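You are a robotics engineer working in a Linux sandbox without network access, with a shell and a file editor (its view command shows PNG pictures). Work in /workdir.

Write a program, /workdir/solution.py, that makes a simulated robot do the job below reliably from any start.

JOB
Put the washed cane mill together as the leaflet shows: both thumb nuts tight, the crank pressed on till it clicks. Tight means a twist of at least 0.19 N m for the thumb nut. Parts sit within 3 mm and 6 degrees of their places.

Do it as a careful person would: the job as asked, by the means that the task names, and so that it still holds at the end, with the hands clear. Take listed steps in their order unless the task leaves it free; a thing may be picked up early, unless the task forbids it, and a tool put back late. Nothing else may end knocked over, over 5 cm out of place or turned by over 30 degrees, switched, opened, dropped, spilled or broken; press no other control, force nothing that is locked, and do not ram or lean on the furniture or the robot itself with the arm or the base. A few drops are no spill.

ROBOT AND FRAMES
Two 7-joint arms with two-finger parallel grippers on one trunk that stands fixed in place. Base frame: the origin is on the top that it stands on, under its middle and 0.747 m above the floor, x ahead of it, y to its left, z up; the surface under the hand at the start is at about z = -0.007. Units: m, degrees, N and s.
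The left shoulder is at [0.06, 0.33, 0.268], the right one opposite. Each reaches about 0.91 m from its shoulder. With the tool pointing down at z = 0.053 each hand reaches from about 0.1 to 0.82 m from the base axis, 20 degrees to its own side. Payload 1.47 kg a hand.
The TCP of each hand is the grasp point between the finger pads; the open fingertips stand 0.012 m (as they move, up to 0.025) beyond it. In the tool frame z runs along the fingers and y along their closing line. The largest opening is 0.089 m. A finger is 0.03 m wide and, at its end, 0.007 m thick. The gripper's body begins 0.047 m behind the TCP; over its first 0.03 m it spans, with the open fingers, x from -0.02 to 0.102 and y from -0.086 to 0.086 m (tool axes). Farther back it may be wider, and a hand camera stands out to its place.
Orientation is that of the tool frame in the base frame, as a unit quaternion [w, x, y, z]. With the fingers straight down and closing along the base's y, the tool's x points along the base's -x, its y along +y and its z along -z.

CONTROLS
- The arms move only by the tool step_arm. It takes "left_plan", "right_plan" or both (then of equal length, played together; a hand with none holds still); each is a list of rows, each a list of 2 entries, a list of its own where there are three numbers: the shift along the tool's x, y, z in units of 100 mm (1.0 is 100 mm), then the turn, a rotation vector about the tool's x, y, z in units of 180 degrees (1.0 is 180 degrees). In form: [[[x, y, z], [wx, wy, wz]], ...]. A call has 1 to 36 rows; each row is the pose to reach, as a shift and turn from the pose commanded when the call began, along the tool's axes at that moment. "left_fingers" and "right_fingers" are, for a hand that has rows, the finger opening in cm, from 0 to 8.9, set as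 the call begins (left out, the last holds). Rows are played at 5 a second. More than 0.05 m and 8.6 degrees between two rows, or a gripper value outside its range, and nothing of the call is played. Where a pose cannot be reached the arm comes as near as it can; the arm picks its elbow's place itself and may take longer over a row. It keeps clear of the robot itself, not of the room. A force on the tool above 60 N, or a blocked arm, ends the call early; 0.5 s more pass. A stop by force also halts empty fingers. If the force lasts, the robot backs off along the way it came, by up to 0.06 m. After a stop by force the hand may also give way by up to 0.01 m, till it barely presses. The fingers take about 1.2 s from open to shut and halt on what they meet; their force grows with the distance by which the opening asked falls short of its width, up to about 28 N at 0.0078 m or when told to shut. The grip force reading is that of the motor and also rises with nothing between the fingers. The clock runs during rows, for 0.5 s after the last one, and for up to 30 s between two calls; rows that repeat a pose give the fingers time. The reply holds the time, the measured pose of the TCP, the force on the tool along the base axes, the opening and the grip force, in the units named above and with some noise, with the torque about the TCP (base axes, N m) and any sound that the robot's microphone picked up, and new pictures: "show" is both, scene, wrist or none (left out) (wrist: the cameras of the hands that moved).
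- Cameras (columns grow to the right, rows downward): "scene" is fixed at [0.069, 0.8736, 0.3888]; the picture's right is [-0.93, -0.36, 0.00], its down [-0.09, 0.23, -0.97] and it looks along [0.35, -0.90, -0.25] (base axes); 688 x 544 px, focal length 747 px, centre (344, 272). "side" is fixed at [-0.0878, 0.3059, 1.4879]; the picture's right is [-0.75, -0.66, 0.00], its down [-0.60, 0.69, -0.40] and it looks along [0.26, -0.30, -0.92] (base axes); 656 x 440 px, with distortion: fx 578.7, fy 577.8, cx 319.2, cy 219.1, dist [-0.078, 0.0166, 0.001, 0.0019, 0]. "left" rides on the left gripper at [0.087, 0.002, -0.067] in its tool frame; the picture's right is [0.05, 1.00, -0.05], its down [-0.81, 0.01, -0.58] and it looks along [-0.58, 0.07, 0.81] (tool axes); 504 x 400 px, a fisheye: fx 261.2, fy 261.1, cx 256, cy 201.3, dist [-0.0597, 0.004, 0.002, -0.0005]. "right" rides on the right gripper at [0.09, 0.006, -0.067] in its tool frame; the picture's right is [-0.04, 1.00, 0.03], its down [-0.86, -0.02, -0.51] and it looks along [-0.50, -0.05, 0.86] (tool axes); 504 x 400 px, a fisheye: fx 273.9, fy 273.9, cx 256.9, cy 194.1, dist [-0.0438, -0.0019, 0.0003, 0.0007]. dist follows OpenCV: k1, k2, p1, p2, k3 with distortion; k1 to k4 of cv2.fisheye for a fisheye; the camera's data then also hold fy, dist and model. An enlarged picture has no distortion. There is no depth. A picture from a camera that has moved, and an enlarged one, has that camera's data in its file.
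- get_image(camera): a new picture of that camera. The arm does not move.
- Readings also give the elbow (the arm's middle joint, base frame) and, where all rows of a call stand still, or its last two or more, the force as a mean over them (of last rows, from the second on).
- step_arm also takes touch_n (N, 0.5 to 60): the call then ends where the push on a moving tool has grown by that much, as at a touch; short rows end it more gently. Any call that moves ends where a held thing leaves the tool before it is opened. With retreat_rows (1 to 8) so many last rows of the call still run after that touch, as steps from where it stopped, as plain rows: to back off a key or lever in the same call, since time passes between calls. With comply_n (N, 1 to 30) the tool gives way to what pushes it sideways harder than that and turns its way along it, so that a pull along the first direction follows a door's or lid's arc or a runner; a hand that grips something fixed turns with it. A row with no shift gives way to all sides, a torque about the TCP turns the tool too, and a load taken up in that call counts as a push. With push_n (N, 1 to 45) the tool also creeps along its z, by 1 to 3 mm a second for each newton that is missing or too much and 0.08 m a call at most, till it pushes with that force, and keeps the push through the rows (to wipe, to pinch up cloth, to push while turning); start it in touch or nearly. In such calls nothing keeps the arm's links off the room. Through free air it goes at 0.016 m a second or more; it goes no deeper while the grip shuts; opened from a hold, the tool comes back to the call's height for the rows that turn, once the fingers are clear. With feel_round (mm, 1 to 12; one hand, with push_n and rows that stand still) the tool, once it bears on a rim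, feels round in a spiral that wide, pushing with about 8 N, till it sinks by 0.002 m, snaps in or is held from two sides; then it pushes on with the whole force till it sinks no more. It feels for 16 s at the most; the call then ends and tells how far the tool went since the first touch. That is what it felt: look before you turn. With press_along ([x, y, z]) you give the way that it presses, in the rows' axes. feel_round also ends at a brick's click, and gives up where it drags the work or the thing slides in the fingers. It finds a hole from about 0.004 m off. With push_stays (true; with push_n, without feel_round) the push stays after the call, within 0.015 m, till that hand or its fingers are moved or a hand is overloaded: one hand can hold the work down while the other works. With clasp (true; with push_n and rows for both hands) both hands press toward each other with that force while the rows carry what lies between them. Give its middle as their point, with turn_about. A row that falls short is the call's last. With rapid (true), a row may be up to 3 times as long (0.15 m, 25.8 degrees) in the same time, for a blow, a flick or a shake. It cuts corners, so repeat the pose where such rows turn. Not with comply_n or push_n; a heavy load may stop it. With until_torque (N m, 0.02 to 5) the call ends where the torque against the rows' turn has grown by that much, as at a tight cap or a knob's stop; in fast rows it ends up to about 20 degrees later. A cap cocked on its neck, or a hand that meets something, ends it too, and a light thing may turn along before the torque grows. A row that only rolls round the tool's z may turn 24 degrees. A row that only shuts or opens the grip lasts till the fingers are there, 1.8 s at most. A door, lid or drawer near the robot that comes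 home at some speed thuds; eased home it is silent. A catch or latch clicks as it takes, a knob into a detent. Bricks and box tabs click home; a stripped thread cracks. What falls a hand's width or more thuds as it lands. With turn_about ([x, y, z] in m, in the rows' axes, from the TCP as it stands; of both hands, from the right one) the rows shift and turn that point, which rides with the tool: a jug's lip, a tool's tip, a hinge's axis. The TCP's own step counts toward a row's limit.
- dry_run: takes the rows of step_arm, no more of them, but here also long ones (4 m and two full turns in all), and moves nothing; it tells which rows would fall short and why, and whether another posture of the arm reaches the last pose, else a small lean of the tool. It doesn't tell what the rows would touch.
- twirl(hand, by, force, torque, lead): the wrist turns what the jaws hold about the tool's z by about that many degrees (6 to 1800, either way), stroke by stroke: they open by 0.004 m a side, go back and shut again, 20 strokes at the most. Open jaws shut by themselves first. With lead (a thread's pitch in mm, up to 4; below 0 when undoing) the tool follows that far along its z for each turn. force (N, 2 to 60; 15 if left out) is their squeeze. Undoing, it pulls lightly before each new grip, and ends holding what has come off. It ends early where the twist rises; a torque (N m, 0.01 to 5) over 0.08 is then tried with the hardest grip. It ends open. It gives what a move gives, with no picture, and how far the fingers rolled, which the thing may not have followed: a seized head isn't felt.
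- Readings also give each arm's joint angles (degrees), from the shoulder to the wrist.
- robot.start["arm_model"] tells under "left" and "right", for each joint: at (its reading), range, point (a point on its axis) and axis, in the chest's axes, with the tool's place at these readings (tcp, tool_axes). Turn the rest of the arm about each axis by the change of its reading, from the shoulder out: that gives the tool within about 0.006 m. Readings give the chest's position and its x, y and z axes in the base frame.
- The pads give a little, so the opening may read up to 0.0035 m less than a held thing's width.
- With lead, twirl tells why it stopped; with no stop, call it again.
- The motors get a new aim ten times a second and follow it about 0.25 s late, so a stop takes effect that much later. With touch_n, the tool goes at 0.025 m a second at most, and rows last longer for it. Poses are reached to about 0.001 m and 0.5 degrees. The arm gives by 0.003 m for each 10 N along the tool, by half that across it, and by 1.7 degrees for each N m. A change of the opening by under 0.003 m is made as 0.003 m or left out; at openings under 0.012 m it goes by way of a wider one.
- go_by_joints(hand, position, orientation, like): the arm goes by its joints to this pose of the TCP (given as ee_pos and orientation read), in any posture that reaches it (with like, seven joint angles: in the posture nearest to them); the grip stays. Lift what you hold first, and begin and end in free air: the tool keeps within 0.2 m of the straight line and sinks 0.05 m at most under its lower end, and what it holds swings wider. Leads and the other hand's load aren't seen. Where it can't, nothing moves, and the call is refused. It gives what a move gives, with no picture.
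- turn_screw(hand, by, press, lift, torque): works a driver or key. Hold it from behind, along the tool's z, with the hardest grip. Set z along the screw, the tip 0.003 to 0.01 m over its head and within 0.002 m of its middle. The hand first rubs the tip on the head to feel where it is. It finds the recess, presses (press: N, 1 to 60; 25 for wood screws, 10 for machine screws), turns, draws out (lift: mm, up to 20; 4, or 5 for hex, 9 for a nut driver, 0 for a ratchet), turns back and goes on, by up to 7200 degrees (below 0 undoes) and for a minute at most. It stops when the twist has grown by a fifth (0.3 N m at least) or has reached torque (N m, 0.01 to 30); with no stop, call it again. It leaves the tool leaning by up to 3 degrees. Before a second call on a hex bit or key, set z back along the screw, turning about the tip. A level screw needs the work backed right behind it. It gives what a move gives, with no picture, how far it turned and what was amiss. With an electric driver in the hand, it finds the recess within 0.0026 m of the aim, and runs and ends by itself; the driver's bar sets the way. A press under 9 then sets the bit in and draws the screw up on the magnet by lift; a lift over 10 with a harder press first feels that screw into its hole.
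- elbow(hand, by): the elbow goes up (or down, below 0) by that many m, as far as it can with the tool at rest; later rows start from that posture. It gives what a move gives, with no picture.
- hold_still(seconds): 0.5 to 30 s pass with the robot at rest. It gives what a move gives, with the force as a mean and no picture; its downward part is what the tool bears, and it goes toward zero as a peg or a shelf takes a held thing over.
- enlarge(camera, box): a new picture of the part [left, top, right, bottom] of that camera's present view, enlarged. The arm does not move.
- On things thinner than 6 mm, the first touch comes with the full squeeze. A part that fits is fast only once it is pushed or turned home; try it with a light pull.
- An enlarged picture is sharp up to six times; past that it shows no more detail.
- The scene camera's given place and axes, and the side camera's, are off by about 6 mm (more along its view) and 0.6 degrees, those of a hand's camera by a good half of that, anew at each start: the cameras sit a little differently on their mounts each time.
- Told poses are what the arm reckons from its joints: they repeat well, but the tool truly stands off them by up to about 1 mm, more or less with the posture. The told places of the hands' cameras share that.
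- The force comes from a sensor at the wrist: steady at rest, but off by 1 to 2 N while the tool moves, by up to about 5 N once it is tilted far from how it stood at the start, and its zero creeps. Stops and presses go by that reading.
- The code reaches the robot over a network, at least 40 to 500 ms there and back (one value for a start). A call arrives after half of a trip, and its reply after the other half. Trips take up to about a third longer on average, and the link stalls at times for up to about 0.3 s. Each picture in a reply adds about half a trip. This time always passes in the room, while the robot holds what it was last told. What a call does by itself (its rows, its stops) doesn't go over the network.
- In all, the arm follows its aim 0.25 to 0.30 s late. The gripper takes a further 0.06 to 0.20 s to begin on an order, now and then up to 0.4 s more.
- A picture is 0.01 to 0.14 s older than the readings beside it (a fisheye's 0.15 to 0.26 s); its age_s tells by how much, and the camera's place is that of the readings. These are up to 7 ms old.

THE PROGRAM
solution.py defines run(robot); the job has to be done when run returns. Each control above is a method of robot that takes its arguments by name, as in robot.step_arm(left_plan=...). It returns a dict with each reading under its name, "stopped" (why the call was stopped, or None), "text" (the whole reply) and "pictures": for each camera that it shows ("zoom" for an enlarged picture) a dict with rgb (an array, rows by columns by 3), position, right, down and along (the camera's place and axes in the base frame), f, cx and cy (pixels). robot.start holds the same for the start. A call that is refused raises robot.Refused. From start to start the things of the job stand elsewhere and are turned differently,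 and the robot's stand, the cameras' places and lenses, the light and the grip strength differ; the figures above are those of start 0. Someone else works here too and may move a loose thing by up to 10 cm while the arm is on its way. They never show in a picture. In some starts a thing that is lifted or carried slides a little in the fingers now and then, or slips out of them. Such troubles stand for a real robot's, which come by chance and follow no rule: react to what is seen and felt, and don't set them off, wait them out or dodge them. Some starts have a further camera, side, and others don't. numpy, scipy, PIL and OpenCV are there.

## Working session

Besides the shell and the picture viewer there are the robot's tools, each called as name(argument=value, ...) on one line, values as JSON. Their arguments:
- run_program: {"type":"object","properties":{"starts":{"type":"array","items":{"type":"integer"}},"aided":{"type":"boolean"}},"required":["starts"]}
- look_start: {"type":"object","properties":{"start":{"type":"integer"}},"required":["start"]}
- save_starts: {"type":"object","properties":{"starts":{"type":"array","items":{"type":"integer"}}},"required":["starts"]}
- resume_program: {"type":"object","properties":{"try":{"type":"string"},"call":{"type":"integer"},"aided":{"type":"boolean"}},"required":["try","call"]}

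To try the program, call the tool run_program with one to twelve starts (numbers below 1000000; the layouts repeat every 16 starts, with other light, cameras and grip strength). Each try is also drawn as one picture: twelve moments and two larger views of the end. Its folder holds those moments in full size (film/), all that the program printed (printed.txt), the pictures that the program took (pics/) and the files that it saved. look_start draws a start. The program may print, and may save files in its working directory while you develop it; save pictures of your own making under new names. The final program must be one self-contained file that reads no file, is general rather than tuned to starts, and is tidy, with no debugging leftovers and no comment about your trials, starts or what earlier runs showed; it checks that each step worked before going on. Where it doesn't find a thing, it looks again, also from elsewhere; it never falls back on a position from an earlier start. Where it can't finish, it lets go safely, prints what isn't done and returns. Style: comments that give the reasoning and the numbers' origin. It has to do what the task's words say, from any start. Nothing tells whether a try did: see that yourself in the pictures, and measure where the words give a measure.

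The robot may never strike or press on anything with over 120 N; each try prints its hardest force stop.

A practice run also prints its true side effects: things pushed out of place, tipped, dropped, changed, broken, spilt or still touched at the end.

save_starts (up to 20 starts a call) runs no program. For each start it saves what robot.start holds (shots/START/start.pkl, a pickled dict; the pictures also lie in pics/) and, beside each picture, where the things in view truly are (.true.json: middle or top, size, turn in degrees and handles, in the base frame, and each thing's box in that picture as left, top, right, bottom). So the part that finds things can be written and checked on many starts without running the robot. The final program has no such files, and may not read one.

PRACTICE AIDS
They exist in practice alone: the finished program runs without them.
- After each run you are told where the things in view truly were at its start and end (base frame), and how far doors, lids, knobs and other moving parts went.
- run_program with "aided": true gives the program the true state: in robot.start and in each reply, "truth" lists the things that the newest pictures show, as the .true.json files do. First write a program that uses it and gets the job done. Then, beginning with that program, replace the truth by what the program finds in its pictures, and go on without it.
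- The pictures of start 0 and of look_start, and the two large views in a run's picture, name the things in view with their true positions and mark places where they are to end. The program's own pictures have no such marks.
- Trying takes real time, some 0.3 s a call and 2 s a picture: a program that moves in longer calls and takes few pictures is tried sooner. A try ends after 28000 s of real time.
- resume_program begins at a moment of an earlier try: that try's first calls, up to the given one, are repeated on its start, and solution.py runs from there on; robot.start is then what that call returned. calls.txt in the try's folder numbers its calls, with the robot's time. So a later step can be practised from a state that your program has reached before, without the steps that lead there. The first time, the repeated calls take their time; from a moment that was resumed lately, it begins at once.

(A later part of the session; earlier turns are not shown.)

```bash
cd /workdir && cat src/h_plan.py src/i_crew.py; cat devhooks.py devtail.py lg.sh rp.py ds.py
```

```text
# ----------------------------------------------------------------------------
# Choosing grasps. Costs have no unit: 1 is a slight drawback, such as a tool
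# that leans by 45 degrees.
# ----------------------------------------------------------------------------

GAP = 0.003         # the open fingers pass this far off each side: three times what the cameras err by
HOP = 4.0           # the cost of setting a part down and taking it up anew
STEEPEST = 62       # leaning further, the wrist comes down on the table
RISES = np.array([0, 4, 9, 16, 25, 37, 52, 70, 92, 118, 150]) * MM


def spins(count):
    return np.array([turn(Z, 360 * i / count) for i in range(count)])


class Grasp:
    """The tool's pose in the part's frame. Turned round a part's own axis, it counts as the same grasp."""

    def __init__(self, grip, T, width, cost=0.0):
        self.grip, self.T, self.width, self.cost = grip, T, width, cost
        self.hand = hand_balls(round(width / MM), round(GAP / MM))


@functools.cache
def grasps_for(kind, size):
    """Every way of laying the pads on a grip's patch: from all round its closing line, off centre, deep and shallow."""
    part, found = Body(kind.shape, np.eye(4), size), []
    for grip in kind.grips:
        width, centre = grip.width * size * MM, part.world(grip.corners.mean(0))
        patch = part.world(list(itertools.product(*(np.unique(np.linspace(a, b, 12)) for a, b in grip.corners.T)))) - centre
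        hand = hand_balls(round(width / MM), 1)
        for degrees, flip in itertools.product(range(0, 360, 15), (0, 180) if kind.turns == 1 else (0,)):
            R = turn(grip.closing, degrees) @ swing(Y, grip.closing) @ turn(Z, flip)
            q = patch @ R[:3, :3] / MM
            end = q[:, 2].max()
            depths = [depth for depth in (2, 4.5, 8) if depth < end - 3] + [end - 1.5, end + 4]
            for offset, depth in itertools.product((0, -5.5, 5.5, -11, 11), depths):
                borne = q[(np.abs(q[:, 0] - offset) < 14) & (q[:, 2] < depth) & (q[:, 2] > depth - 39)]
                T = shift(centre) @ R @ shift((offset * MM, 0, depth * MM - fingertip(width)))
                if len(borne) > len(q) / 4 and np.all(part.distance(apply(T, hand[:, :3])) > hand[:, 3] - 0.0003):
                    # A long line of contact keeps the part from pivoting between the pads.
                    found.append(Grasp(grip, T, width, grip.cost + abs(offset) / 12 + 8 / norm(np.ptp(borne, axis=0)) + depth / 200))
    return found


class Stop:
    """A pose that the part has on its way. Of the poses that look the same, any will do."""

    def __init__(self, T, turns, final=False):
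        self.T, self.poses, self.final = T, T @ spins(turns), final


# The cost of a whole route, and its first leg: the arm takes the part with its tool at `tool` and brings it to `stop`.
Carry = collections.namedtuple("Carry", "cost planner arm grasp tool stop", defaults=[None] * 5)


def cheapest(carries):
    return min(carries, key=lambda carry: carry.cost, default=Carry(np.inf))


class Planner:
    """Finds the cheapest way for one part. Hands always come down and go up plumb, however the tool leans."""

    def __init__(self, crew, part, *ignored):
        self.scene, self.arms, self.part = crew.scene, crew.arms, part
        self.bodies = self.scene.bodies(part, *ignored)
        # Teeth are brought into step later, by a slight turn of the wrist.
        self.turns = part.kind.turns if part.kind.turns in (1, 2) else 24

    def lift(self, T):
        return max(self.scene.ceiling - Part(self.part.kind, T, self.part.size).bottom, 0.06)

    def rough_costs(self, arm, stop, tools, hand):
        """What can be told at a glance: the lean, whether the arm is about long enough, and the table."""
        lean, flange = angle(tools[..., :3, 2], -Z), tools[..., :3, 3] - WRIST_BACK * tools[..., :3, 2] - arm.shoulder
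        within = (lean < STEEPEST) & (norm(flange + self.lift(stop.T) * Z) < 0.71) & (norm(flange[..., :2]) > 0.15)
        above = (tools[..., 2, :3] @ np.swapaxes(hand[..., :3], -1, -2) - hand[..., None, :, 3]).min(-1) + tools[..., 2, 3] > self.scene.level
        return np.where(within & above & (np.abs(tools[..., 2, 1]) < 0.5), (lean / (20 if stop.final else 45)) ** 2, np.inf)

    def costs(self, arm, stop, grasp, slack=0.0):
        """The cost of this grasp at each of the stop's poses; endless where it can't be had. Slack lessens the clearances."""
        tools, lift, placed = stop.poses @ grasp.T, self.lift(stop.T), Body(self.part.shape, stop.T, self.part.size)
        hand = grasp.hand - (0, 0, 0, slack)
        costs = self.rough_costs(arm, stop, tools, hand)
        for rises, bodies in ((RISES[:1], self.bodies), (RISES[:7], [placed]), (RISES[RISES < lift], self.bodies)):
            live = np.isfinite(costs)
            if not live.any():
                return costs
            swept = apply(tools[live], hand[:, :3]) + rises[:, None, None, None] * Z
            room = self.scene.room(swept, hand[:, 3], bodies, enough=0.008)
            costs[live] += np.where(room.min(0) < 0, np.inf, 0)
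        costs[live] += 2 * (1 - room.mean(0) / 0.008)
        ends = np.array([tools[live], shift(lift * Z) @ tools[live]])
        joints, easy, _ = arm.posture(ends)
        middles, radii = arm.balls(ends, grasp.width, GAP)
        free = easy & (arm.elbow_room(middles, radii) > 0) & (self.scene.room(middles[..., -7:, :], radii[-7:], self.bodies) > 0.003)
        costs[live] += np.where(free.all(0), ((joints[0] / [300, 1e3, 1e3, 1e3, 100, 1e3, 250]) ** 2).sum(-1), np.inf)
        # The camera should have a free line to the part.
        sight = np.linspace((tools[live] @ arm.mount)[:, :3, 3], tools[live, :3, 3], 8, axis=1)
        costs[live] += np.minimum(-self.scene.room(sight, 0.01, self.bodies, enough=0) / 0.01, 1)
        return costs

    def has_headroom(self, stop):
        """Whether the part itself passes the loose ones. Neighbours often touch, so it may graze them."""
        skin = Body(self.part.shape, stop.T, self.part.size).world(self.part.shape.skin)
        loose = [body for body in self.bodies if body in self.scene.parts and not body.fitted]
        return self.scene.room(skin + np.arange(0.006, 0.15, 0.006)[:, None, None] * Z, 0.0, loose).min() > -0.0012

    def resting_stops(self):
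        """Ways to lay the part on the bare table: at the freest spot in easy reach of each arm, and of both."""
        scene, part = self.scene, self.part
        spots = np.array([(x, y, scene.level + 0.004) for x in np.arange(0.1, 0.66, 0.02) for y in np.arange(-0.7, 0.7, 0.02)])
        spots = spots[[scene.on_table(spot, border=100) for spot in spots]]
        room = np.min([body.distance(spots, within=0.2) for body in scene.bodies()], axis=0) - part.radius
        stretch = np.array([np.abs(norm((spots - arm.shoulder)[:, :2]) - 0.4) for arm in self.arms])
        chosen = {np.argmax(np.where(room > 0.005, np.minimum(room, 0.09) - 2 * off ** 2, -9)) for off in (*stretch, stretch.max(0))}
        for spot, rest in itertools.product(spots[list(chosen)], part.kind.rests):
            for heading in range(0, 1 if rest[2, 2] > 0.999 and self.turns > 2 else 360, 45):
                lying = Body(part.shape, turn(Z, heading) @ rest, part.size)
                foot = np.r_[lying.middle[:2], lying.world(part.shape.hull)[:, 2].min()]
                yield Stop(shift(np.r_[spot[:2], scene.level] - foot) @ lying.T, self.turns)

    def route(self, ends, between=()):
        """The first carry of the cheapest chain that leads to one of the ends.

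        All grasps begin with their rough costs; only those on the route that looks best are examined, till it holds."""
        grasps, stops = grasps_for(self.part.kind, self.part.size), [Stop(self.part.T, self.turns), *between, *ends]
        poses, own = np.array([grasp.T for grasp in grasps]), np.array([grasp.cost + HOP for grasp in grasps])
        hands, final = np.array([grasp.hand for grasp in grasps]), np.array([grasp.grip.serves_to_fit(grasp.T) for grasp in grasps])
        table = np.full((len(stops), len(self.arms), len(grasps)), np.inf)
        for row, stop in zip(table, stops):
            if self.has_headroom(stop):
                tools = stop.poses @ poses[:, None]
                row[:] = [np.where(final | (not stop.final), self.rough_costs(arm, stop, tools, hands).min(1), np.inf) for arm in self.arms]
        carries, examined = np.array([(table + row + own).min((1, 2)) for row in table]), {}
        while len(examined) < 4000:
            total, before = dijkstra(carries, indices=0, return_predecessors=True)
            way = [len(stops) - len(ends) + np.argmin(total[-len(ends):])]
            if np.isinf(total[way[0]]):
                break
            while way[0]:
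                way.insert(0, before[way[0]])
            used = [(s, *np.unravel_index(np.argmin(table[a] + table[b] + own), table.shape[1:]))
                    for a, b in itertools.pairwise(way) for s in (a, b)]
            self.used, self.examined, self.stops = used, examined, stops  #D
            if all(key in examined for key in used):
                _, a, g = used[0]
                return Carry(total[way[-1]], self, self.arms[a], grasps[g], examined[used[0]] @ grasps[g].T, stops[way[1]])
            for s, a, g in set(used) - set(examined):
                costs = self.costs(self.arms[a], stops[s], grasps[g])
                table[s, a, g], examined[s, a, g] = costs.min(), stops[s].poses[costs.argmin()]
                carries[s] = carries[:, s] = (table + table[s] + own).min((1, 2))
        return Carry(np.inf)


# ----------------------------------------------------------------------------
# Getting about, and looking round
# ----------------------------------------------------------------------------

SIGHT = unit((-0.36, 0, 1))     # in the tool frame: 20 degrees off the tool, it passes clear of the open fingers
ATTITUDES = np.array([turn(Z, side) @ turn(Y, slant) @ turn(Z, heading - side) @ DOWN @ swing(SIGHT, Z)
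                      for slant in (0, 15, 30, 45) for side in range(0, 360 if slant else 1, 30)
                      for heading in range(0, 360, 15)])


class Crew:
    """The two arms in their scene. One works at a time, while the other waits out at its side."""

    def __init__(self, robot):
        self.arms, self.scene = [Arm(robot, side) for side in ("left", "right")], Scene()

    def passable(self, arm, poses):
        middles, radii = arm.balls(poses, arm.width)
        if np.any(arm.elbow_room(middles, radii) < 0):
            return False
        if arm.held:
            load = apply(arm.hold, arm.held.shape.skin * arm.held.size * MM)
            middles, radii = np.concatenate([middles, apply(poses, load)], axis=-2), np.r_[radii, [0.003] * len(load)]
        return np.all(self.scene.room(middles, radii, self.scene.bodies(arm.held)) > 0.008)

    def swing(self, arm, T):
        """Swings over to T: directly if that way is free, else with the hand drawn in."""
        def free(stops):
            postures = [arm.joints] + [arm.posture(stop)[0] for stop in stops]
            way = [arm.tool_at(joints) for a, b in itertools.pairwise(postures) for joints in np.linspace(a, b, 14)[1:]]
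            return self.passable(arm, np.array(way[:-1]))

        start, end = arm.held_out(arm.joints[0], 0.3), arm.held_out(arm.posture(T)[0][0], 0.3)
        for stops in itertools.chain(filter(free, ([T], [start, T], [end, T])), [[start, end, T]] * 2):
            if len(stops) > 1: log('via', len(stops), free(stops))  #D
            with contextlib.suppress(Refusal):
                for stop in stops:
                    if stopped := arm.swing_to(stop)["stopped"]:
                        raise Trouble(stopped)
                return
        raise Refusal("the arm finds no way there")

    def park(self, arm):
        if not arm.parked:
            self.swing(arm, arm.held_out(70 * np.sign(arm.shoulder[1]), 0.42))
            arm.parked = True

    def travel(self, arm, T):
        self.park(self.arms[arm is self.arms[0]])
        arm.parked = False
        self.swing(arm, T)

    def stand_over(self, target, distance, toward=Z, heading=0, arms=None):
        """Brings a camera to look at the target, from as nearly that direction as it can, and returns its arm.
        The hand's heading counts from the line that runs from the shoulder out to the target."""
        choices = []
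        for arm in arms or self.arms:
            poses, back = ATTITUDES.copy(), -ATTITUDES[:, :3, :3] @ SIGHT
            poses[:, :3, 3] = target + distance * back - poses[:, :3, :3] @ arm.mount[:3, 3]
            joints, easy, _ = arm.posture(poses)
            # In degrees off the direction: a twisted wrist, the own shoulder in the picture and a change of arms cost too.
            cramped = np.maximum(0.22 - norm((target + back * 0.28 - arm.shoulder)[:, :2]), 0)
            cost = (angle(back, toward) + np.abs(joints[:, 4]) / 4 + 200 * cramped + 8 * arm.parked
                    + np.abs(wrap(bearing(poses[:, :3, 0]) - bearing(target - arm.shoulder) - heading)) / 6)
            usable = easy & (poses[:, 2, 3] > self.scene.ceiling + 0.03)
            choices += zip(cost[usable], itertools.repeat(arm), poses[usable])
        for _, arm, T in sorted(choices, key=lambda choice: choice[0]):
            if self.passable(arm, T):
                with contextlib.suppress(Refusal):
                    self.travel(arm, T)
                    arm.settle(WIDEST)
                    return arm
        raise Trouble("there is no place to look from")

    def find_mill(self):
        """Looks along the table, from the middle outward, for the mill's base."""
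        for y in (0.0, -0.2, 0.2, -0.45, 0.45):
            target = np.array([0.35, y, 0])
            arm = self.stand_over(target, 0.55)
            for _, (mill, *_) in search(arm.look(ball(target, 0.36)[[0, 1, 3, 4]]), [MILL], 0, 1)[:2]:
                view = arm.look(ball(mill.middle, 1.15 * mill.radius))
                for reach in (0.016, 0.006):
                    fit(mill, [view], reach=reach, give=(0.02,) * 3, lean=(1, 1, 10))
                log('mill', y, mill.support, mill.seen, mill.T[:3, 3] / MM, bearing(mill.T[:3, 0]))  #D
                if mill.support > 0.55 and mill.seen > 400:
                    self.scene.mill = mill
                    return
        raise Trouble("the mill's base is nowhere to be seen")

    def calibrate(self):
        """The hands' cameras sit some millimetres off their told places, and the holes leave about one.
        So each camera sees the mill from seven sides, and what makes all views agree is taken as true:
        the cameras' places, the mill's pose and the kit's size."""
        mill, sightings = self.scene.mill, []
        for arm in sorted(self.arms, key=lambda arm: arm.parked):
            target = mill.world((0, -25, 50))
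            for distance, slant, side, heading in ((0.52, 10, 180, 0), (0.33, 20, 110, 110), (0.48, 45, 100, 110), (0.38, 45, 0, 0),
                                                   (0.30, 20, 0, 0), (0.48, 45, -100, -110), (0.33, 20, -110, -110)):
                toward = (turn(Z, bearing(target - arm.shoulder) + side) @ turn(Y, slant))[:3, 2]
                self.stand_over(target, distance, toward, heading, [arm])
                view = arm.look(ball(mill.middle, 1.05 * mill.radius))
                sightings.append((arm, view, view.T, Part(MILL, mill.T, mill.size)))
            arm.gains = colour_gains([view for owner, view, _, _ in sightings if owner is arm])
        marks = np.array([(-100, 0, 150), (100, 0, 150), (-100, -50, 40), (100, 30, 40)])

        def unpack(x):
            placed = shift(x[12:15] * MM) @ turn(x[15:18], about=mill.T[:3, 3]) @ level
            return {arm: shift(c[:3] * MM) @ turn(c[3:]) for arm, c in zip(self.arms, (x[:6], x[6:12]))}, placed, 1 + x[18] / 100

        def misfit(x):
            corrections, T, size = unpack(x)
            # One picture can't tell a large mill from a near one: the marks scale about the lens.
            errors = [seen * size - apply(invert(told @ corrections[arm]) @ T, marks * size * MM) for arm, told, seen in good]
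            return np.r_[np.ravel(np.divide(errors, (0.0004, 0.0004, 0.0008))), x[:12] / np.tile([3, 3, 5, 0.4, 0.4, 0.4], 2), x[15:17] / 0.05, x[18] / 3]

        for reach in (0.014, 0.003):
            good = [(arm, told, apply(invert(view.T), seen.world(marks)) / seen.size) for arm, view, told, seen in sightings
                    if fit(seen, [view], reach=reach, give=(0.02,) * 3, lean=(1, 1, 2)) > 0.5]
            log('calib', [round(s.support, 2) for *_, s in sightings])  #D
            if any(sum(owner is arm for owner, _, _ in good) < 3 for arm in self.arms):
                raise Trouble("the mill's base doesn't show clearly enough")
            level = shift(mill.T[:3, 3]) @ turn(Z, bearing(mill.T[:3, 0]))
            solution = least_squares(misfit, np.zeros(19), loss="soft_l1", f_scale=1.5)
            log(solution.x.round(2), 'rms', np.std(solution.fun[:-15]) / 2, np.abs(solution.fun[:-15]).reshape(-1, 12).max(1) / 2)  #D
            corrections, mill.T, mill.size = unpack(solution.x)
            for arm, view, told, seen in sightings:
                arm.correction, view.T, seen.T, seen.size = corrections[arm], told @ corrections[arm], mill.T, mill.size

    def survey_views(self, sideways):
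        """Pictures of the whole table from six places, at about two pixels a millimetre."""
        mill = self.scene.mill
        for x, y in ((-400, -175), (-400, 175), (0, 175), (0, -175), (400, -175), (400, 130))[::1 if sideways < 0 else -1]:
            arm = self.stand_over(mill.world((x, y, 0)), 0.52, mill.T[:3, :3] @ (sideways, 0.4 if y < 0 else -0.1, 1))
            for dx, dy in itertools.product((-100, 100), (-90, 90)):
                yield arm.look(mill.world([(x + dx + a, y + dy + b, 0) for a in (-135, 135) for b in (-125, 125)]))

    def survey(self, fallen=False):
        """Looks the table over from two sides, and from further ones while parts are missing."""
        views = []
        for sides in ((-0.3, 0.3), (0,), (-0.6, 0.6)):
            views += [view for side in sides for view in self.survey_views(side)]
            self.scene.recognise(views, fallen)
            if not any(map(self.scene.short_of, KINDS)):
                break
            fallen = True

    def review(self, arm, point, *without):
        """Checks that the loose parts within the hand's sweep round a point still lie as they did."""
        scene = self.scene
        for part in scene.loose():
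            if part not in without and norm((part.middle - point)[:2]) < 0.13 + part.radius and arm.faces(part.middle):
                if views := scene.showing(part, [arm.close_up(part)], 0.7):
                    seen = Part(part.kind, part.T, part.size)
                    scene.likeness(seen, views, give=(0.005, 0.005, 0.001), lean=(2, 2, 10), instead_of=part)
                    log('review', part.kind.name, seen.likeness, 'was', part.likeness, (seen.middle - part.middle) / MM)  #D
                    if seen.likeness < 0.55 * min(part.likeness, SURE):
                        raise Lost(part, "isn't where it was seen")
                    part.T = seen.T

    def seek(self):
        """Looks round the places where parts went missing: they may have been moved by 0.1 m, or have rolled."""
        scene = self.scene
        while scene.lost:
            place, views = scene.lost.pop(), []
            for sides in (((0, -0.3), (0, 0.3)), ((-0.3, 0), (0.3, 0))):
                if any(map(scene.short_of, KINDS)):
                    for side in sides:
                        arm = self.stand_over(place, 0.45, (*side, 1))
                        views += [arm.look(ball(place + (x, y, 0), 0.14)) for x in (-0.07, 0.07) for y in (-0.07, 0.07)]
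                    scene.recognise(views, fallen=True)



# ---- dev only
import pickle, time as _time, traceback as _tb
np.set_printoptions(precision=2, suppress=True, linewidth=200)
_state = dict(t=0.0, n=0, calls=0, truth=None)
def log(*a):
    print(f"[{_state['t']:.0f}s c{_state['calls']} cpu{_time.process_time():.0f}]", *[round(float(x), 2) if isinstance(x, (float, np.floating)) else np.array(x) if isinstance(x, list) else x for x in a], file=open('log.txt', 'a'))
_call, _look = Arm.call, Arm.look
def _dcall(self, control, aim=None, **k):
    _state['calls'] += 1
    r = _call(self, control, aim, **k)
    _state['t'] = r['t']
    opts = {a: b for a, b in k.items() if not a.endswith('_plan') and a not in ('position', 'orientation', 'like', 'hand')}
    print(_state['calls'], self.side, control, opts, '->', r['text'].replace('\n', ' | '), file=open('replies.txt', 'a'))
    return r
def _dlook(self, points):
    _state['calls'] += 1
    v = _look(self, points)
    v.n = _state['n'] = _state['n'] + 1
    with open('views.pkl', 'ab') as f:
        pickle.dump(dict(n=v.n, call=_state['calls'], side=self.side, T=self.T, w=self.width, C=v.T, gains=self.gains, f=v.f, cx=v.centre[0] + .5, cy=v.centre[1] + .5), f)
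    return v
Arm.call, Arm.look = _dcall, _dlook
# checkpoints: state before each carry, for resume_program (RESUME = path of a ck file)
import os as _os
RESUME = None
def _checkpoint(self):
    sc = self.scene
    pickle.dump(dict(calls=_state['calls'], M=sc.mill.T, size=sc.mill.size, parts=[(p.kind.name, p.T, p.fitted, p.likeness) for p in sc.parts],
                     steps=[sc.parts.index(s.part) if s.part else None for s in self.steps],
                     arms=[dict(mount=a.mount, correction=a.correction, gains=a.gains, parked=a.parked) for a in self.arms]), open(f"ck{_state['calls']}.pkl", 'wb'))
    if not _os.path.exists('start.pkl'):
        st = self.arms[0].robot.start
        pickle.dump(dict(arm_model=st['arm_model'], pictures={s: st['pictures'][s] for s in ('left', 'right')}), open('start.pkl', 'wb'))
Job.checkpoint = _checkpoint
def restore(job, f):
    ck = pickle.load(open(f, 'rb')); sc = job.scene; sc.mill = Part(MILL, ck['M'], ck['size']); K = {k.name: k for k in KINDS}
    for k, T, fitted, like in ck['parts']:
        p = Part(K[k], T, ck['size']); p.fitted, p.likeness = fitted, like; sc.parts.append(p)
    for s, i in zip(job.steps, ck['steps']): s.part = None if i is None else sc.parts[i]
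    for a, d in zip(job.arms, ck['arms']): vars(a).update(d)
    _state['calls'] = ck['calls']
_init, _look_round, _advance = Job.__init__, Job.look_round, Job.advance
def _dinit(self, robot):
    if RESUME: robot.start.update(pickle.load(open(_os.path.dirname(RESUME) + '/start.pkl', 'rb')))
    _init(self, robot)
Job.__init__ = _dinit
Job.look_round = lambda self: restore(self, RESUME) if RESUME else _look_round(self)
UPTO = 99
class _Enough(Exception): pass
def _dadvance(self, step):
    if self.steps.index(step) >= UPTO: raise _Enough
    _advance(self, step)
Job.advance = _dadvance

_run = run
def run(robot):
    try:
        _run(robot)
    except _Enough:
        pass
    except Exception:
        log('CRASH', _tb.format_exc()); print('CRASH')
    log('END')
#!/bin/bash
# lg.sh RUN [pattern]
grep -E "${2:- in \(|carry|TROUBLE|twirl|sits|down|Error|press|touch|via}" runs/$1/log.txt | sed 's/ cpu[0-9]*//; s/  */ /g' | cut -c1-${3:-140}
# rp.py RUN from to : compact replies
import sys,re
d,a,b=sys.argv[1],int(sys.argv[2]),int(sys.argv[3])
for l in open(f'runs/{d}/replies.txt'):
    n,side=l.split()[:2]
    if a<=int(n)<=b:
        head,rest=l.strip().split(' -> ',1);o='right_' if side=='left' else 'left_'
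        f=[x.replace(side+'_','') for x in rest.split(' | ') if not x.startswith((o,'chest')) and not any(k in x for k in('_orientation','_elbow','_joint angles' if len(sys.argv)<5 else '@@'))]
        print(re.sub(r"'press_along': \[.*?\]",'',head),'|'.join(f).replace('gripper_',''))
# dev: load a run's views. from ds import *  (execs all of src)
from devlib import *
import sys,time
exec(src())
def log(*a): pass
NAMES={'flanged bush':BUSH,'long-axle roller':LONG_ROLLER,'short-axle roller':SHORT_ROLLER,'feed plate':FEED_PLATE,'tasting cup':CUP,'juice strainer':STRAINER,'juice chute':CHUTE,'mill top plate':TOP_PLATE,'thumb nut':NUT}
def records(f):
    out=[]
    with open(f,'rb') as h:
        while True:
            try: out.append(pickle.load(h))
            except EOFError: return out
def mkview(d,r,C=None,gains=None):
    rgb=cv2.imread(sorted(glob.glob(d+'/pics/*_zoom.png'),key=lambda f:int(os.path.basename(f).split('_')[0]))[r['n']-1])[...,::-1].copy()
    v=View(dict(rgb=rgb,f=r['f'],cx=r['cx'],cy=r['cy']),r['C'] if C is None else C,ARMS[r['side']].screens(r['T'],r['w']),r['gains'] if gains is None else gains);v.n=r['n'];v.r=r;return v
def truth(n):
    T={}
    for f in glob.glob(f'shots/{n}/pics/*.true.json'):
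        for t in json.load(open(f))['things']:
            if t['name'] in NAMES:T[t['name'],tuple(t['centre'])]=t
    return list(T.values())
class Rob:
    def __init__(s,n): s.start=pickle.load(open(f'shots/{n}/start.pkl','rb'))
ARMS={s:Arm(Rob(0),s) for s in('left','right')}
SURVEYS={0:'runs/013_start0',**{n:f'runs/016_start{n}' for n in(1,2,3,4,5,7,8,9,27,12,13,14)}}
def survey(n):
    d=SURVEYS[n];c=pickle.load(open(d+'/cal.pkl','rb'));sc=Scene();sc.mill=Part(MILL,c['M'],c['size'])
    return sc,[mkview(d,r) for r in records(d+'/views.pkl') if r['n'] in c['survey']]
def overlay(v,bodies,others=(),col=(255,0,255),im=None):
    im=v.rgb.copy() if im is None else im
    for b in bodies:
        p,_=v.edges_of(b,[o for o in others if o is not b])
        for u in v.project(b.world(p)): im[int(round(u[1])),int(round(u[0]))]=col
    return im
def cropv(v,middle,r,bodies=(),others=(),S=300):
    u=v.project(np.array(middle));s=S/2/(r*v.pixels_per_metre(np.array(middle)))
    im=cv2.warpAffine(v.rgb,np.array([[s,0,S/2-s*u[0]],[0,s,S/2-s*u[1]]]),(S,S),flags=cv2.INTER_CUBIC)
    for b,c in zip(bodies,[(255,0,255),(0,255,255),(255,255,255)]*9):
        for w in (v.project(b.world(v.edges_of(b,[o for o in others if o is not b])[0]))-u)*s+S/2: cv2.circle(im,(int(w[0]+.5),int(w[1]+.5)),1 if S>=400 else 0,c,-1)
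    return im
def loadck(d,call=None,parts=True):
    cks=sorted(int(os.path.basename(f)[2:-4]) for f in glob.glob(d+'/ck*.pkl'))
    c=cks[0] if call is None else max(k for k in cks if k<=call)
    ck=pickle.load(open(f'{d}/ck{c}.pkl','rb'));sc=Scene();sc.mill=Part(MILL,ck['M'],ck['size']);K={k.name:k for k in KINDS}
    if parts:
        for k,T,fitted,like in ck['parts']:
            p=Part(K[k],T,ck['size']);p.fitted,p.likeness=fitted,like;sc.parts.append(p)
    sc.ck=ck;return sc
def views(d,a,b): return [mkview(d,r) for r in records(d+'/views.pkl') if a<=r['call']<=b]
```

```bash
cd /workdir && grep -h -o "heard[^|]*" runs/0{17,18,19,20,21}*/replies.txt | sort | uniq -c; grep -h "twirl" runs/021*/replies.txt | cut -c1-900 | sed 's/right_joint.*chest axes[^|]*//' | head -8; python3 -c "
import pickle; s=pickle.load(open('shots/0/start.pkl','rb')); print(s.keys()); print(s['text'][:300])"
```

```text
      1 heard: snap
593 right twirl {'by': 720, 'force': 15, 'torque': 0.26, 'lead': 1.25} -> t: 1012.3 | left_ee_pos: [0.2033, 0.7247, 0.3782] | left_orientation: [0.0, 0.82, 0.573, 0.001] | left_ft_force: [0.1, 0.1, -0.2] | left_mean force: [0.06, 0.1, -0.24] | left_torque: [-0.01, 0.01, 0.01] | left_gripper_width: 0.0332 | left_gripper_force: 0.0 | left_joint angles: [-66.5, -10.7, -3.1, 103.8, -0.5, 86.8, 0.3] | left_elbow: [0.0558, 0.3289, 0.566] | right_ee_pos: [0.3367, 0.0466, 0.1809] | right_orientation: [0.003, 0.906, 0.423, -0.006] | right_ft_force: [0.7, -0.9, 0.3] | right_mean force: [0.75, -0.9, 0.23] | right_torque: [0.14, 0.08, -0.02] | right_gripper_width: 0.0425 | right_gripper_force: 0.1 | 
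594 right twirl {'by': 720, 'force': 15, 'torque': 0.26, 'lead': 1.25} -> t: 1065.0 | left_ee_pos: [0.2033, 0.7247, 0.3782] | left_orientation: [0.0, 0.82, 0.573, 0.001] | left_ft_force: [0.0, 0.1, -0.1] | left_mean force: [0.06, 0.08, -0.18] | left_torque: [-0.01, 0.0, 0.02] | left_gripper_width: 0.0332 | left_gripper_force: 0.1 | left_joint angles: [-66.5, -10.7, -3.2, 103.7, -0.5, 86.8, 0.3] | left_elbow: [0.0558, 0.3289, 0.566] | right_ee_pos: [0.3361, 0.0464, 0.1783] | right_orientation: [0.011, 0.905, 0.424, -0.007] | right_ft_force: [0.9, -1.0, 0.3] | right_mean force: [0.69, -1.08, 0.28] | right_torque: [0.15, 0.11, -0.01] | right_gripper_width: 0.0425 | right_gripper_force: 0.0 | 
595 right twirl {'by': 720, 'force': 15, 'torque': 0.26, 'lead': 1.25} -> t: 1116.6 | left_ee_pos: [0.2033, 0.7247, 0.3782] | left_orientation: [0.0, 0.82, 0.573, 0.001] | left_ft_force: [0.1, 0.0, -0.1] | left_mean force: [0.19, 0.05, -0.14] | left_torque: [0.0, 0.0, 0.02] | left_gripper_width: 0.0332 | left_gripper_force: 0.1 | left_joint angles: [-66.5, -10.7, -3.2, 103.8, -0.5, 86.8, 0.3] | left_elbow: [0.0558, 0.3289, 0.566] | right_ee_pos: [0.3362, 0.0464, 0.1755] | right_orientation: [0.013, 0.935, -0.353, 0.005] | right_ft_force: [0.9, -1.4, 0.4] | right_mean force: [0.87, -1.42, 0.45] | right_torque: [0.2, 0.11, -0.01] | right_gripper_width: 0.0425 | right_gripper_force: 0.0 | 
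614 right twirl {'by': -1500, 'force': 25, 'lead': -1.25} -> t: 1205.1 | left_ee_pos: [0.2033, 0.7247, 0.3782] | left_orientation: [0.0, 0.82, 0.573, 0.001] | left_ft_force: [0.1, 0.2, 0.0] | left_mean force: [0.21, 0.11, -0.14] | left_torque: [-0.03, 0.01, 0.02] | left_gripper_width: 0.0332 | left_gripper_force: 0.1 | left_joint angles: [-66.5, -10.7, -3.2, 103.7, -0.5, 86.8, 0.3] | left_elbow: [0.0558, 0.3289, 0.566] | right_ee_pos: [0.3364, 0.0464, 0.1774] | right_orientation: [0.0, -0.257, 0.966, -0.009] | right_ft_force: [0.8, -1.3, 0.2] | right_mean force: [0.91, -1.43, 0.4] | right_torque: [0.19, 0.09, -0.02] | right_gripper_width: 0.0437 | right_gripper_force: 0.1 | | fi
615 right twirl {'by': -1500, 'force': 25, 'lead': -1.25} -> t: 1267.6 | left_ee_pos: [0.2033, 0.7247, 0.3782] | left_orientation: [0.0, 0.82, 0.573, 0.001] | left_ft_force: [0.1, 0.1, 0.0] | left_mean force: [0.1, 0.13, -0.06] | left_torque: [-0.03, 0.0, 0.02] | left_gripper_width: 0.0332 | left_gripper_force: 0.0 | left_joint angles: [-66.4, -10.7, -3.2, 103.8, -0.5, 86.8, 0.3] | left_elbow: [0.0558, 0.3289, 0.566] | right_ee_pos: [0.3362, 0.0463, 0.1792] | right_orientation: [-0.002, -0.26, 0.966, -0.004] | right_ft_force: [1.0, -1.3, 0.6] | right_mean force: [0.99, -1.43, 0.44] | right_torque: [0.2, 0.12, -0.02] | right_gripper_width: 0.0425 | right_gripper_force: 0.0 | | 
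dict_keys(['stopped', 'text', 't', 'left_ee_pos', 'left_orientation', 'left_ft_force', 'left_torque', 'left_gripper_width', 'left_gripper_force', 'left_joint angles', 'left_elbow', 'right_ee_pos', 'right_orientation', 'right_ft_force', 'right_torque', 'right_gripper_width', 'right_gripper_force', 'right_joint angles', 'right_elbow', 'chest position', 'chest axes', 'pictures', 'arm_model'])
t: 0.0
left_ee_pos: [0.4625, -0.0188, 0.332]
left_orientation: [0.0, 0.0, 1.0, 0.0]
left_ft_force: [0.0, 0.0, 0.0]
left_torque: [0.0, 0.0, 0.0]
left_gripper_width: 0.0888
left_gripper_force: 0.1
left_joint angles: [28.4, 11.2, 14.3, 86.4, -2.8, 82.8, -137.2]
left_elbow: [0.1481, 0.2682, 0.5459]
righ
```

```bash
cd /workdir && ls runs; ls runs/020_start8 | head -40; tail -30 runs/020_start8/log.txt | cut -c1-200; df -h . | tail -1; du -sh runs
```

```text
002_start0
003_start0
005_start0
006_start13
006_start14
006_start27
007_start1
007_start10
007_start12
007_start15
007_start2
007_start3
007_start4
007_start5
007_start6
007_start7
007_start8
007_start9
008_start0
009_start0
010_start0
011_start0
012_start0
013_start0
014_start1
014_start12
014_start13
014_start14
014_start2
014_start27
014_start3
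014_start4
014_start5
014_start7
014_start8
014_start9
015_start0
015_start2
016_start1
016_start12
016_start13
016_start14
016_start2
016_start27
016_start3
016_start4
016_start5
016_start7
016_start8
016_start9
017_start1
018_start1
019_start1
020_start1
020_start8
021_start8
calls.txt
ck125.pkl
ck151.pkl
ck177.pkl
ck228.pkl
ck254.pkl
ck281.pkl
ck302.pkl
ck329.pkl
ck355.pkl
ck381.pkl
ck407.pkl
ck433.pkl
ck459.pkl
ck466.pkl
ck492.pkl
ck518.pkl
ck545.pkl
ck571.pkl
ck601.pkl
ck630.pkl
ck640.pkl
ck662.pkl
ck663.pkl
film
film.png
log.txt
pics
printed.txt
replies.txt
solution.py
start.pkl
views.pkl
  File "solution.py", line 927, in move
    raise Trouble("the arm fell short of its aim")
<run_path>.Trouble: the arm fell short of its aim

During handling of the above exception, another exception occurred:

Traceback (most recent call last):
  File "solution.py", line 1771, in run
    _run(robot)
    ~~~~^^^^^^^
  File "solution.py", line 1709, in run
    job.assemble()
    ~~~~~~~~~~~~^^
  File "solution.py", line 1701, in assemble
    self.recover(trouble)
    ~~~~~~~~~~~~^^^^^^^^^
  File "solution.py", line 1683, in recover
    self.withdraw(arm)
    ~~~~~~~~~~~~~^^^^^
  File "solution.py", line 1585, in withdraw
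    arm.rise(height)
    ~~~~~~~~^^^^^^^^
  File "solution.py", line 932, in rise
    self.move(shift(height * Z) @ self.aim)
    ~~~~~~~~~^^^^^^^^^^^^^^^^^^^^^^^^^^^^^^
  File "solution.py", line 927, in move
    raise Trouble("the arm fell short of its aim")
<run_path>.Trouble: the arm fell short of its aim

[1442s c696 cpu72] END
/dev/vda        252G  3.2G   79G   4% /
1.6G	runs
```

```bash
cd /workdir && grep -h "twirl" runs/021*/replies.txt | sed 's/-> t:.*chest axes[^|]*//' | cut -c1-400| head -8; grep -h "heard" runs/020_start8/replies.txt | sed 's/left_ee_pos.*chest axes[^|]*/.../' | cut -c1-500; python3 rp.py 021_start8 596 613 | cut -c1-250
```

```text
593 right twirl {'by': 720, 'force': 15, 'torque': 0.26, 'lead': 1.25} | fingers rolled: 720.0 | strokes: 6
594 right twirl {'by': 720, 'force': 15, 'torque': 0.26, 'lead': 1.25} | fingers rolled: 720.0 | strokes: 6
595 right twirl {'by': 720, 'force': 15, 'torque': 0.26, 'lead': 1.25} | fingers rolled: 638.0 | strokes: 6 | stopped: the twist at the wrist rose to the torque asked for
614 right twirl {'by': -1500, 'force': 25, 'lead': -1.25} | fingers rolled: -741.0 | strokes: 6
615 right twirl {'by': -1500, 'force': 25, 'lead': -1.25} | fingers rolled: -720.0 | strokes: 5
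692 left step_arm {'push_n': 15} -> t: 1434.4 | ...| heard: snap
596 right step_arm {} t: 1119.2|ee_pos: [0.3362, 0.0465, 0.1753]|ft_force: [0.8, -1.4, 0.1]|torque: [0.21, 0.11, -0.02]|width: 0.0425|force: 0.1|right joints allow a turn about the tool's z of: [130.0, -210.0]
597 right step_arm {'right_fingers': 0.0} t: 1121.1|ee_pos: [0.3363, 0.0466, 0.1754]|ft_force: [1.6, -0.9, 0.1]|mean force: [1.03, -1.47, 0.35]|torque: [0.27, 0.23, -0.04]|width: 0.0285|force: 27.9|right joints allow a turn about the tool's z of: [13
598 right hold_still {'seconds': 1} t: 1122.9|ee_pos: [0.3363, 0.0466, 0.1754]|ft_force: [0.9, -2.1, 0.6]|mean force: [1.16, -1.73, 0.48]|torque: [0.36, 0.24, 0.0]|width: 0.0285|force: 27.8
599 right step_arm {} t: 1124.1|ee_pos: [0.3363, 0.0466, 0.1754]|ft_force: [1.4, -1.7, 0.2]|torque: [0.24, 0.12, 0.2]|width: 0.0285|force: 28.2|right joints allow a turn about the tool's z of: [130.0, -210.0]
600 right step_arm {} t: 1125.4|ee_pos: [0.3363, 0.0465, 0.1753]|ft_force: [1.2, -2.3, 0.3]|torque: [0.32, 0.14, 0.18]|width: 0.0285|force: 28.3|right joints allow a turn about the tool's z of: [130.0, -210.0]
601 right step_arm {} t: 1126.6|ee_pos: [0.3363, 0.0465, 0.1753]|ft_force: [0.8, -2.0, 0.5]|torque: [0.24, 0.18, 0.3]|width: 0.0285|force: 28.0|right joints allow a turn about the tool's z of: [130.0, -210.0]
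602 right step_arm {} t: 1127.8|ee_pos: [0.3362, 0.0465, 0.1753]|ft_force: [1.0, -2.8, 1.2]|torque: [0.2, 0.18, 0.14]|width: 0.0285|force: 27.6|right joints allow a turn about the tool's z of: [130.0, -210.0]
603 right step_arm {} t: 1129.1|ee_pos: [0.3362, 0.0465, 0.1753]|ft_force: [1.3, -1.4, 0.2]|torque: [0.21, 0.19, 0.25]|width: 0.0285|force: 27.4|right joints allow a turn about the tool's z of: [130.0, -220.0]
604 right step_arm {} t: 1130.3|ee_pos: [0.3362, 0.0465, 0.1753]|ft_force: [1.7, -0.9, 0.4]|torque: [0.21, 0.19, 0.29]|width: 0.0285|force: 28.2|right joints allow a turn about the tool's z of: [130.0, -220.0]
605 right step_arm {} t: 1131.6|ee_pos: [0.3362, 0.0465, 0.1753]|ft_force: [1.6, -1.4, 0.3]|torque: [0.24, 0.17, 0.28]|width: 0.0285|force: 27.8|right joints allow a turn about the tool's z of: [130.0, -220.0]
606 right step_arm {} t: 1132.8|ee_pos: [0.3362, 0.0465, 0.1753]|ft_force: [0.8, -2.5, 0.3]|torque: [0.34, 0.13, 0.25]|width: 0.0288|force: 27.5|right joints allow a turn about the tool's z of: [130.0, -220.0]
607 right step_arm {} t: 1134.1|ee_pos: [0.3362, 0.0465, 0.1753]|ft_force: [0.7, -2.6, 1.4]|torque: [0.11, 0.13, 0.26]|width: 0.0288|force: 27.8|right joints allow a turn about the tool's z of: [130.0, -220.0]
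608 right step_arm {} t: 1135.3|ee_pos: [0.3361, 0.0465, 0.1753]|ft_force: [1.2, -1.7, 0.4]|torque: [0.35, 0.17, 0.3]|width: 0.0288|force: 28.0|right joints allow a turn about the tool's z of: [130.0, -220.0]
609 right step_arm {} t: 1136.6|ee_pos: [0.3361, 0.0465, 0.1753]|ft_force: [0.6, -2.7, 1.2]|torque: [0.29, 0.14, 0.21]|width: 0.0288|force: 27.8|right joints allow a turn about the tool's z of: [130.0, -220.0]
610 right step_arm {} t: 1137.8|ee_pos: [0.3361, 0.0464, 0.1753]|ft_force: [1.2, -2.7, 1.3]|torque: [0.31, 0.14, 0.16]|width: 0.0288|force: 28.4|right joints allow a turn about the tool's z of: [130.0, -220.0]
611 right step_arm {} t: 1139.1|ee_pos: [0.3361, 0.0464, 0.1752]|ft_force: [1.4, -1.7, 0.5]|torque: [0.38, 0.11, 0.29]|width: 0.0288|force: 27.9|right joints allow a turn about the tool's z of: [130.0, -220.0]
612 right step_arm {} t: 1140.3|ee_pos: [0.3362, 0.0465, 0.1752]|ft_force: [1.7, -1.4, 0.4]|torque: [0.24, 0.17, 0.38]|width: 0.0288|force: 27.7|right joints allow a turn about the tool's z of: [120.0, -220.0]
613 right step_arm {'right_fingers': 4.0} t: 1141.7|ee_pos: [0.336, 0.0465, 0.1752]|ft_force: [1.2, -1.4, 0.2]|mean force: [1.02, -1.38, 0.42]|torque: [0.2, 0.16, -0.02]|width: 0.04|force: 0.0|right joints allow a turn about the tool's z of: [120.0, 
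```

```bash
cd /workdir && grep -B4 "fell short" runs/021_start8/log.txt | sed 's/ cpu[0-9]*//; s/  */ /g' | cut -c1-160 | head -14
```

```text
[1333s c650] home [0.87 0.74 3.98] [-0.07 0.23 0.17]
[1336s c651] in (-1, 0) [ 2.83 0.34 21.44] [-1.46 1.74 -2.71]
[1336s c652] hold 0.88 77 [ 0.26 -0.11 -0.05] [ 0.16 0.23 -0.01]
[1337s c653] home [2.87 3.94 3.68] [0.76 0.19 0.32]
[1337s c653] TROUBLE the arm fell short of its aim
--
[1417s c707] home [ 0.37 -2.4 4.26] [ 0.07 -0.12 0.07]
[1419s c708] in (-0.5, -0.7) [ 3.12 0.33 21.8 ] [-1.01 -0.05 -2.49]
[1419s c709] hold 0.86 77 [0.29 0.05 0.14] [-0. -0.02 0. ]
[1421s c710] home [ 1.87 -3.6 4.16] [ 0.03 -0.85 0.07]
[1421s c710] TROUBLE the arm fell short of its aim
```

```bash
cd /workdir && python3 rp.py 021_start8 643 654 x | sed 's/|right joints allow[^|]*//' | cut -c1-330; grep -E "c6(3[5-9]|4|5[0-3])" runs/021_start8/log.txt | sed 's/ cpu[0-9]*//; s/  */ /g' | cut -c1-120
```

```text
643 right step_arm {} t: 1323.2|ee_pos: [0.3364, 0.0463, 0.1949]|ft_force: [-1.0, -3.8, 6.8]|torque: [0.15, 0.12, -0.01]|width: 0.0291|force: 27.8|joint angles: [41.7, 1.8, 12.1, 120.5, -0.3, 58.1, -7.5]
644 right step_arm {'touch_n': 15} t: 1326.6|ee_pos: [0.337, 0.0474, 0.188]|ft_force: [1.4, -1.4, 1.2]|torque: [0.19, 0.13, 0.0]|width: 0.0291|force: 27.7|joint angles: [41.6, 2.4, 12.2, 121.0, -0.5, 56.9, -7.5]|stopped in row 13 (right hand): the force on the tool changed by as much as was asked; the commanded pose now lies on 
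645 right step_arm {'touch_n': 15} t: 1328.9|ee_pos: [0.3364, 0.046, 0.1881]|ft_force: [0.6, -1.7, 1.5]|torque: [0.18, 0.14, -0.01]|width: 0.0291|force: 28.1|joint angles: [41.5, 2.5, 12.3, 120.8, -0.4, 57.5, -7.7]|stopped in row 7 (right hand): the force on the tool changed by as much as was asked; the commanded pose now lies o
647 right step_arm {} t: 1330.8|ee_pos: [0.3374, 0.0459, 0.1914]|ft_force: [1.1, -1.6, 0.3]|torque: [0.23, 0.13, -0.01]|width: 0.0291|force: 28.2|joint angles: [41.4, 2.3, 12.2, 120.4, -0.4, 58.0, -7.8]
650 right step_arm {} t: 1333.0|ee_pos: [0.3381, 0.0476, 0.1885]|ft_force: [0.9, -1.7, 7.3]|torque: [0.23, 0.22, 0.0]|width: 0.0291|force: 27.9|joint angles: [41.4, 3.1, 12.3, 119.9, -0.4, 58.1, -8.2]
651 right step_arm {'touch_n': 15} t: 1335.5|ee_pos: [0.3395, 0.0498, 0.1887]|ft_force: [0.9, -2.1, 2.7]|torque: [0.18, 0.2, 0.01]|width: 0.0291|force: 28.0|joint angles: [41.2, 3.2, 12.4, 119.8, 0.0, 57.7, -8.6]|stopped in row 9 (right hand): the force on the tool changed by as much as was asked; the commanded pose now lies on 
653 right step_arm {} t: 1337.2|ee_pos: [0.3401, 0.0508, 0.1882]|ft_force: [0.1, -3.3, 9.2]|torque: [0.19, 0.29, 0.02]|width: 0.0291|force: 27.9|joint angles: [41.1, 3.4, 12.4, 119.8, 0.1, 57.4, -8.8]
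654 right step_arm {} t: 1339.1|ee_pos: [0.3397, 0.0495, 0.2302]|ft_force: [1.3, -1.4, 0.8]|torque: [0.21, 0.16, -0.02]|width: 0.0291|force: 27.9|joint angles: [40.8, 0.8, 12.6, 115.6, 0.5, 64.2, -9.0]
[1312s c635] hold 0.89 73 [ 0.25 0.06 -0.4 ] [-0.06 0.46 0. ]
[1317s c638] hold 0.86 72 [-0.08 0.12 -0.12] [-0. 0.07 0. ]
[1319s c639] home [ 0.1 -0.08 -0.06] [-0.18 -0.14 0.02]
[1321s c640] home [ 0.1 -0.18 -0.17] [ 0.21 0.09 -0.04]
[1321s c641] hold 0.91 72 [ 0.4 0.19 -0.52] [ 0.03 0.17 -0. ]
[1321s c642] host 0.6 517 [ 0.53 -0.1 0.45]
[1323s c643] home [-0.11 0.53 3.11] [ 0.27 -0.26 -0.06]
[1327s c644] in (0, 0) [ 1.98 -0.39 13.48] [-0.57 1.89 -1.21]
[1329s c645] in (0, 0) [ 0.19 -0.27 13.58] [-1.23 1.33 -1.49]
[1329s c646] hold 0.86 77 [-2.93 -0.07 -6.55] [-0.14 -0.23 0. ]
[1331s c647] home [ 0.89 0.13 -0.39] [0.1 0.04 0.1 ]
[1331s c648] hold 0.87 77 [ 0.5 -0.03 -0.1 ] [-0.03 0.33 0. ]
[1331s c649] host 0.71 539 [ 0.52 -0.35 0.22]
[1333s c650] home [0.87 0.74 3.98] [-0.07 0.23 0.17]
[1336s c651] in (-1, 0) [ 2.83 0.34 21.44] [-1.46 1.74 -2.71]
[1336s c652] hold 0.88 77 [ 0.26 -0.11 -0.05] [ 0.16 0.23 -0.01]
[1337s c653] home [2.87 3.94 3.68] [0.76 0.19 0.32]
[1337s c653] TROUBLE the arm fell short of its aim
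```

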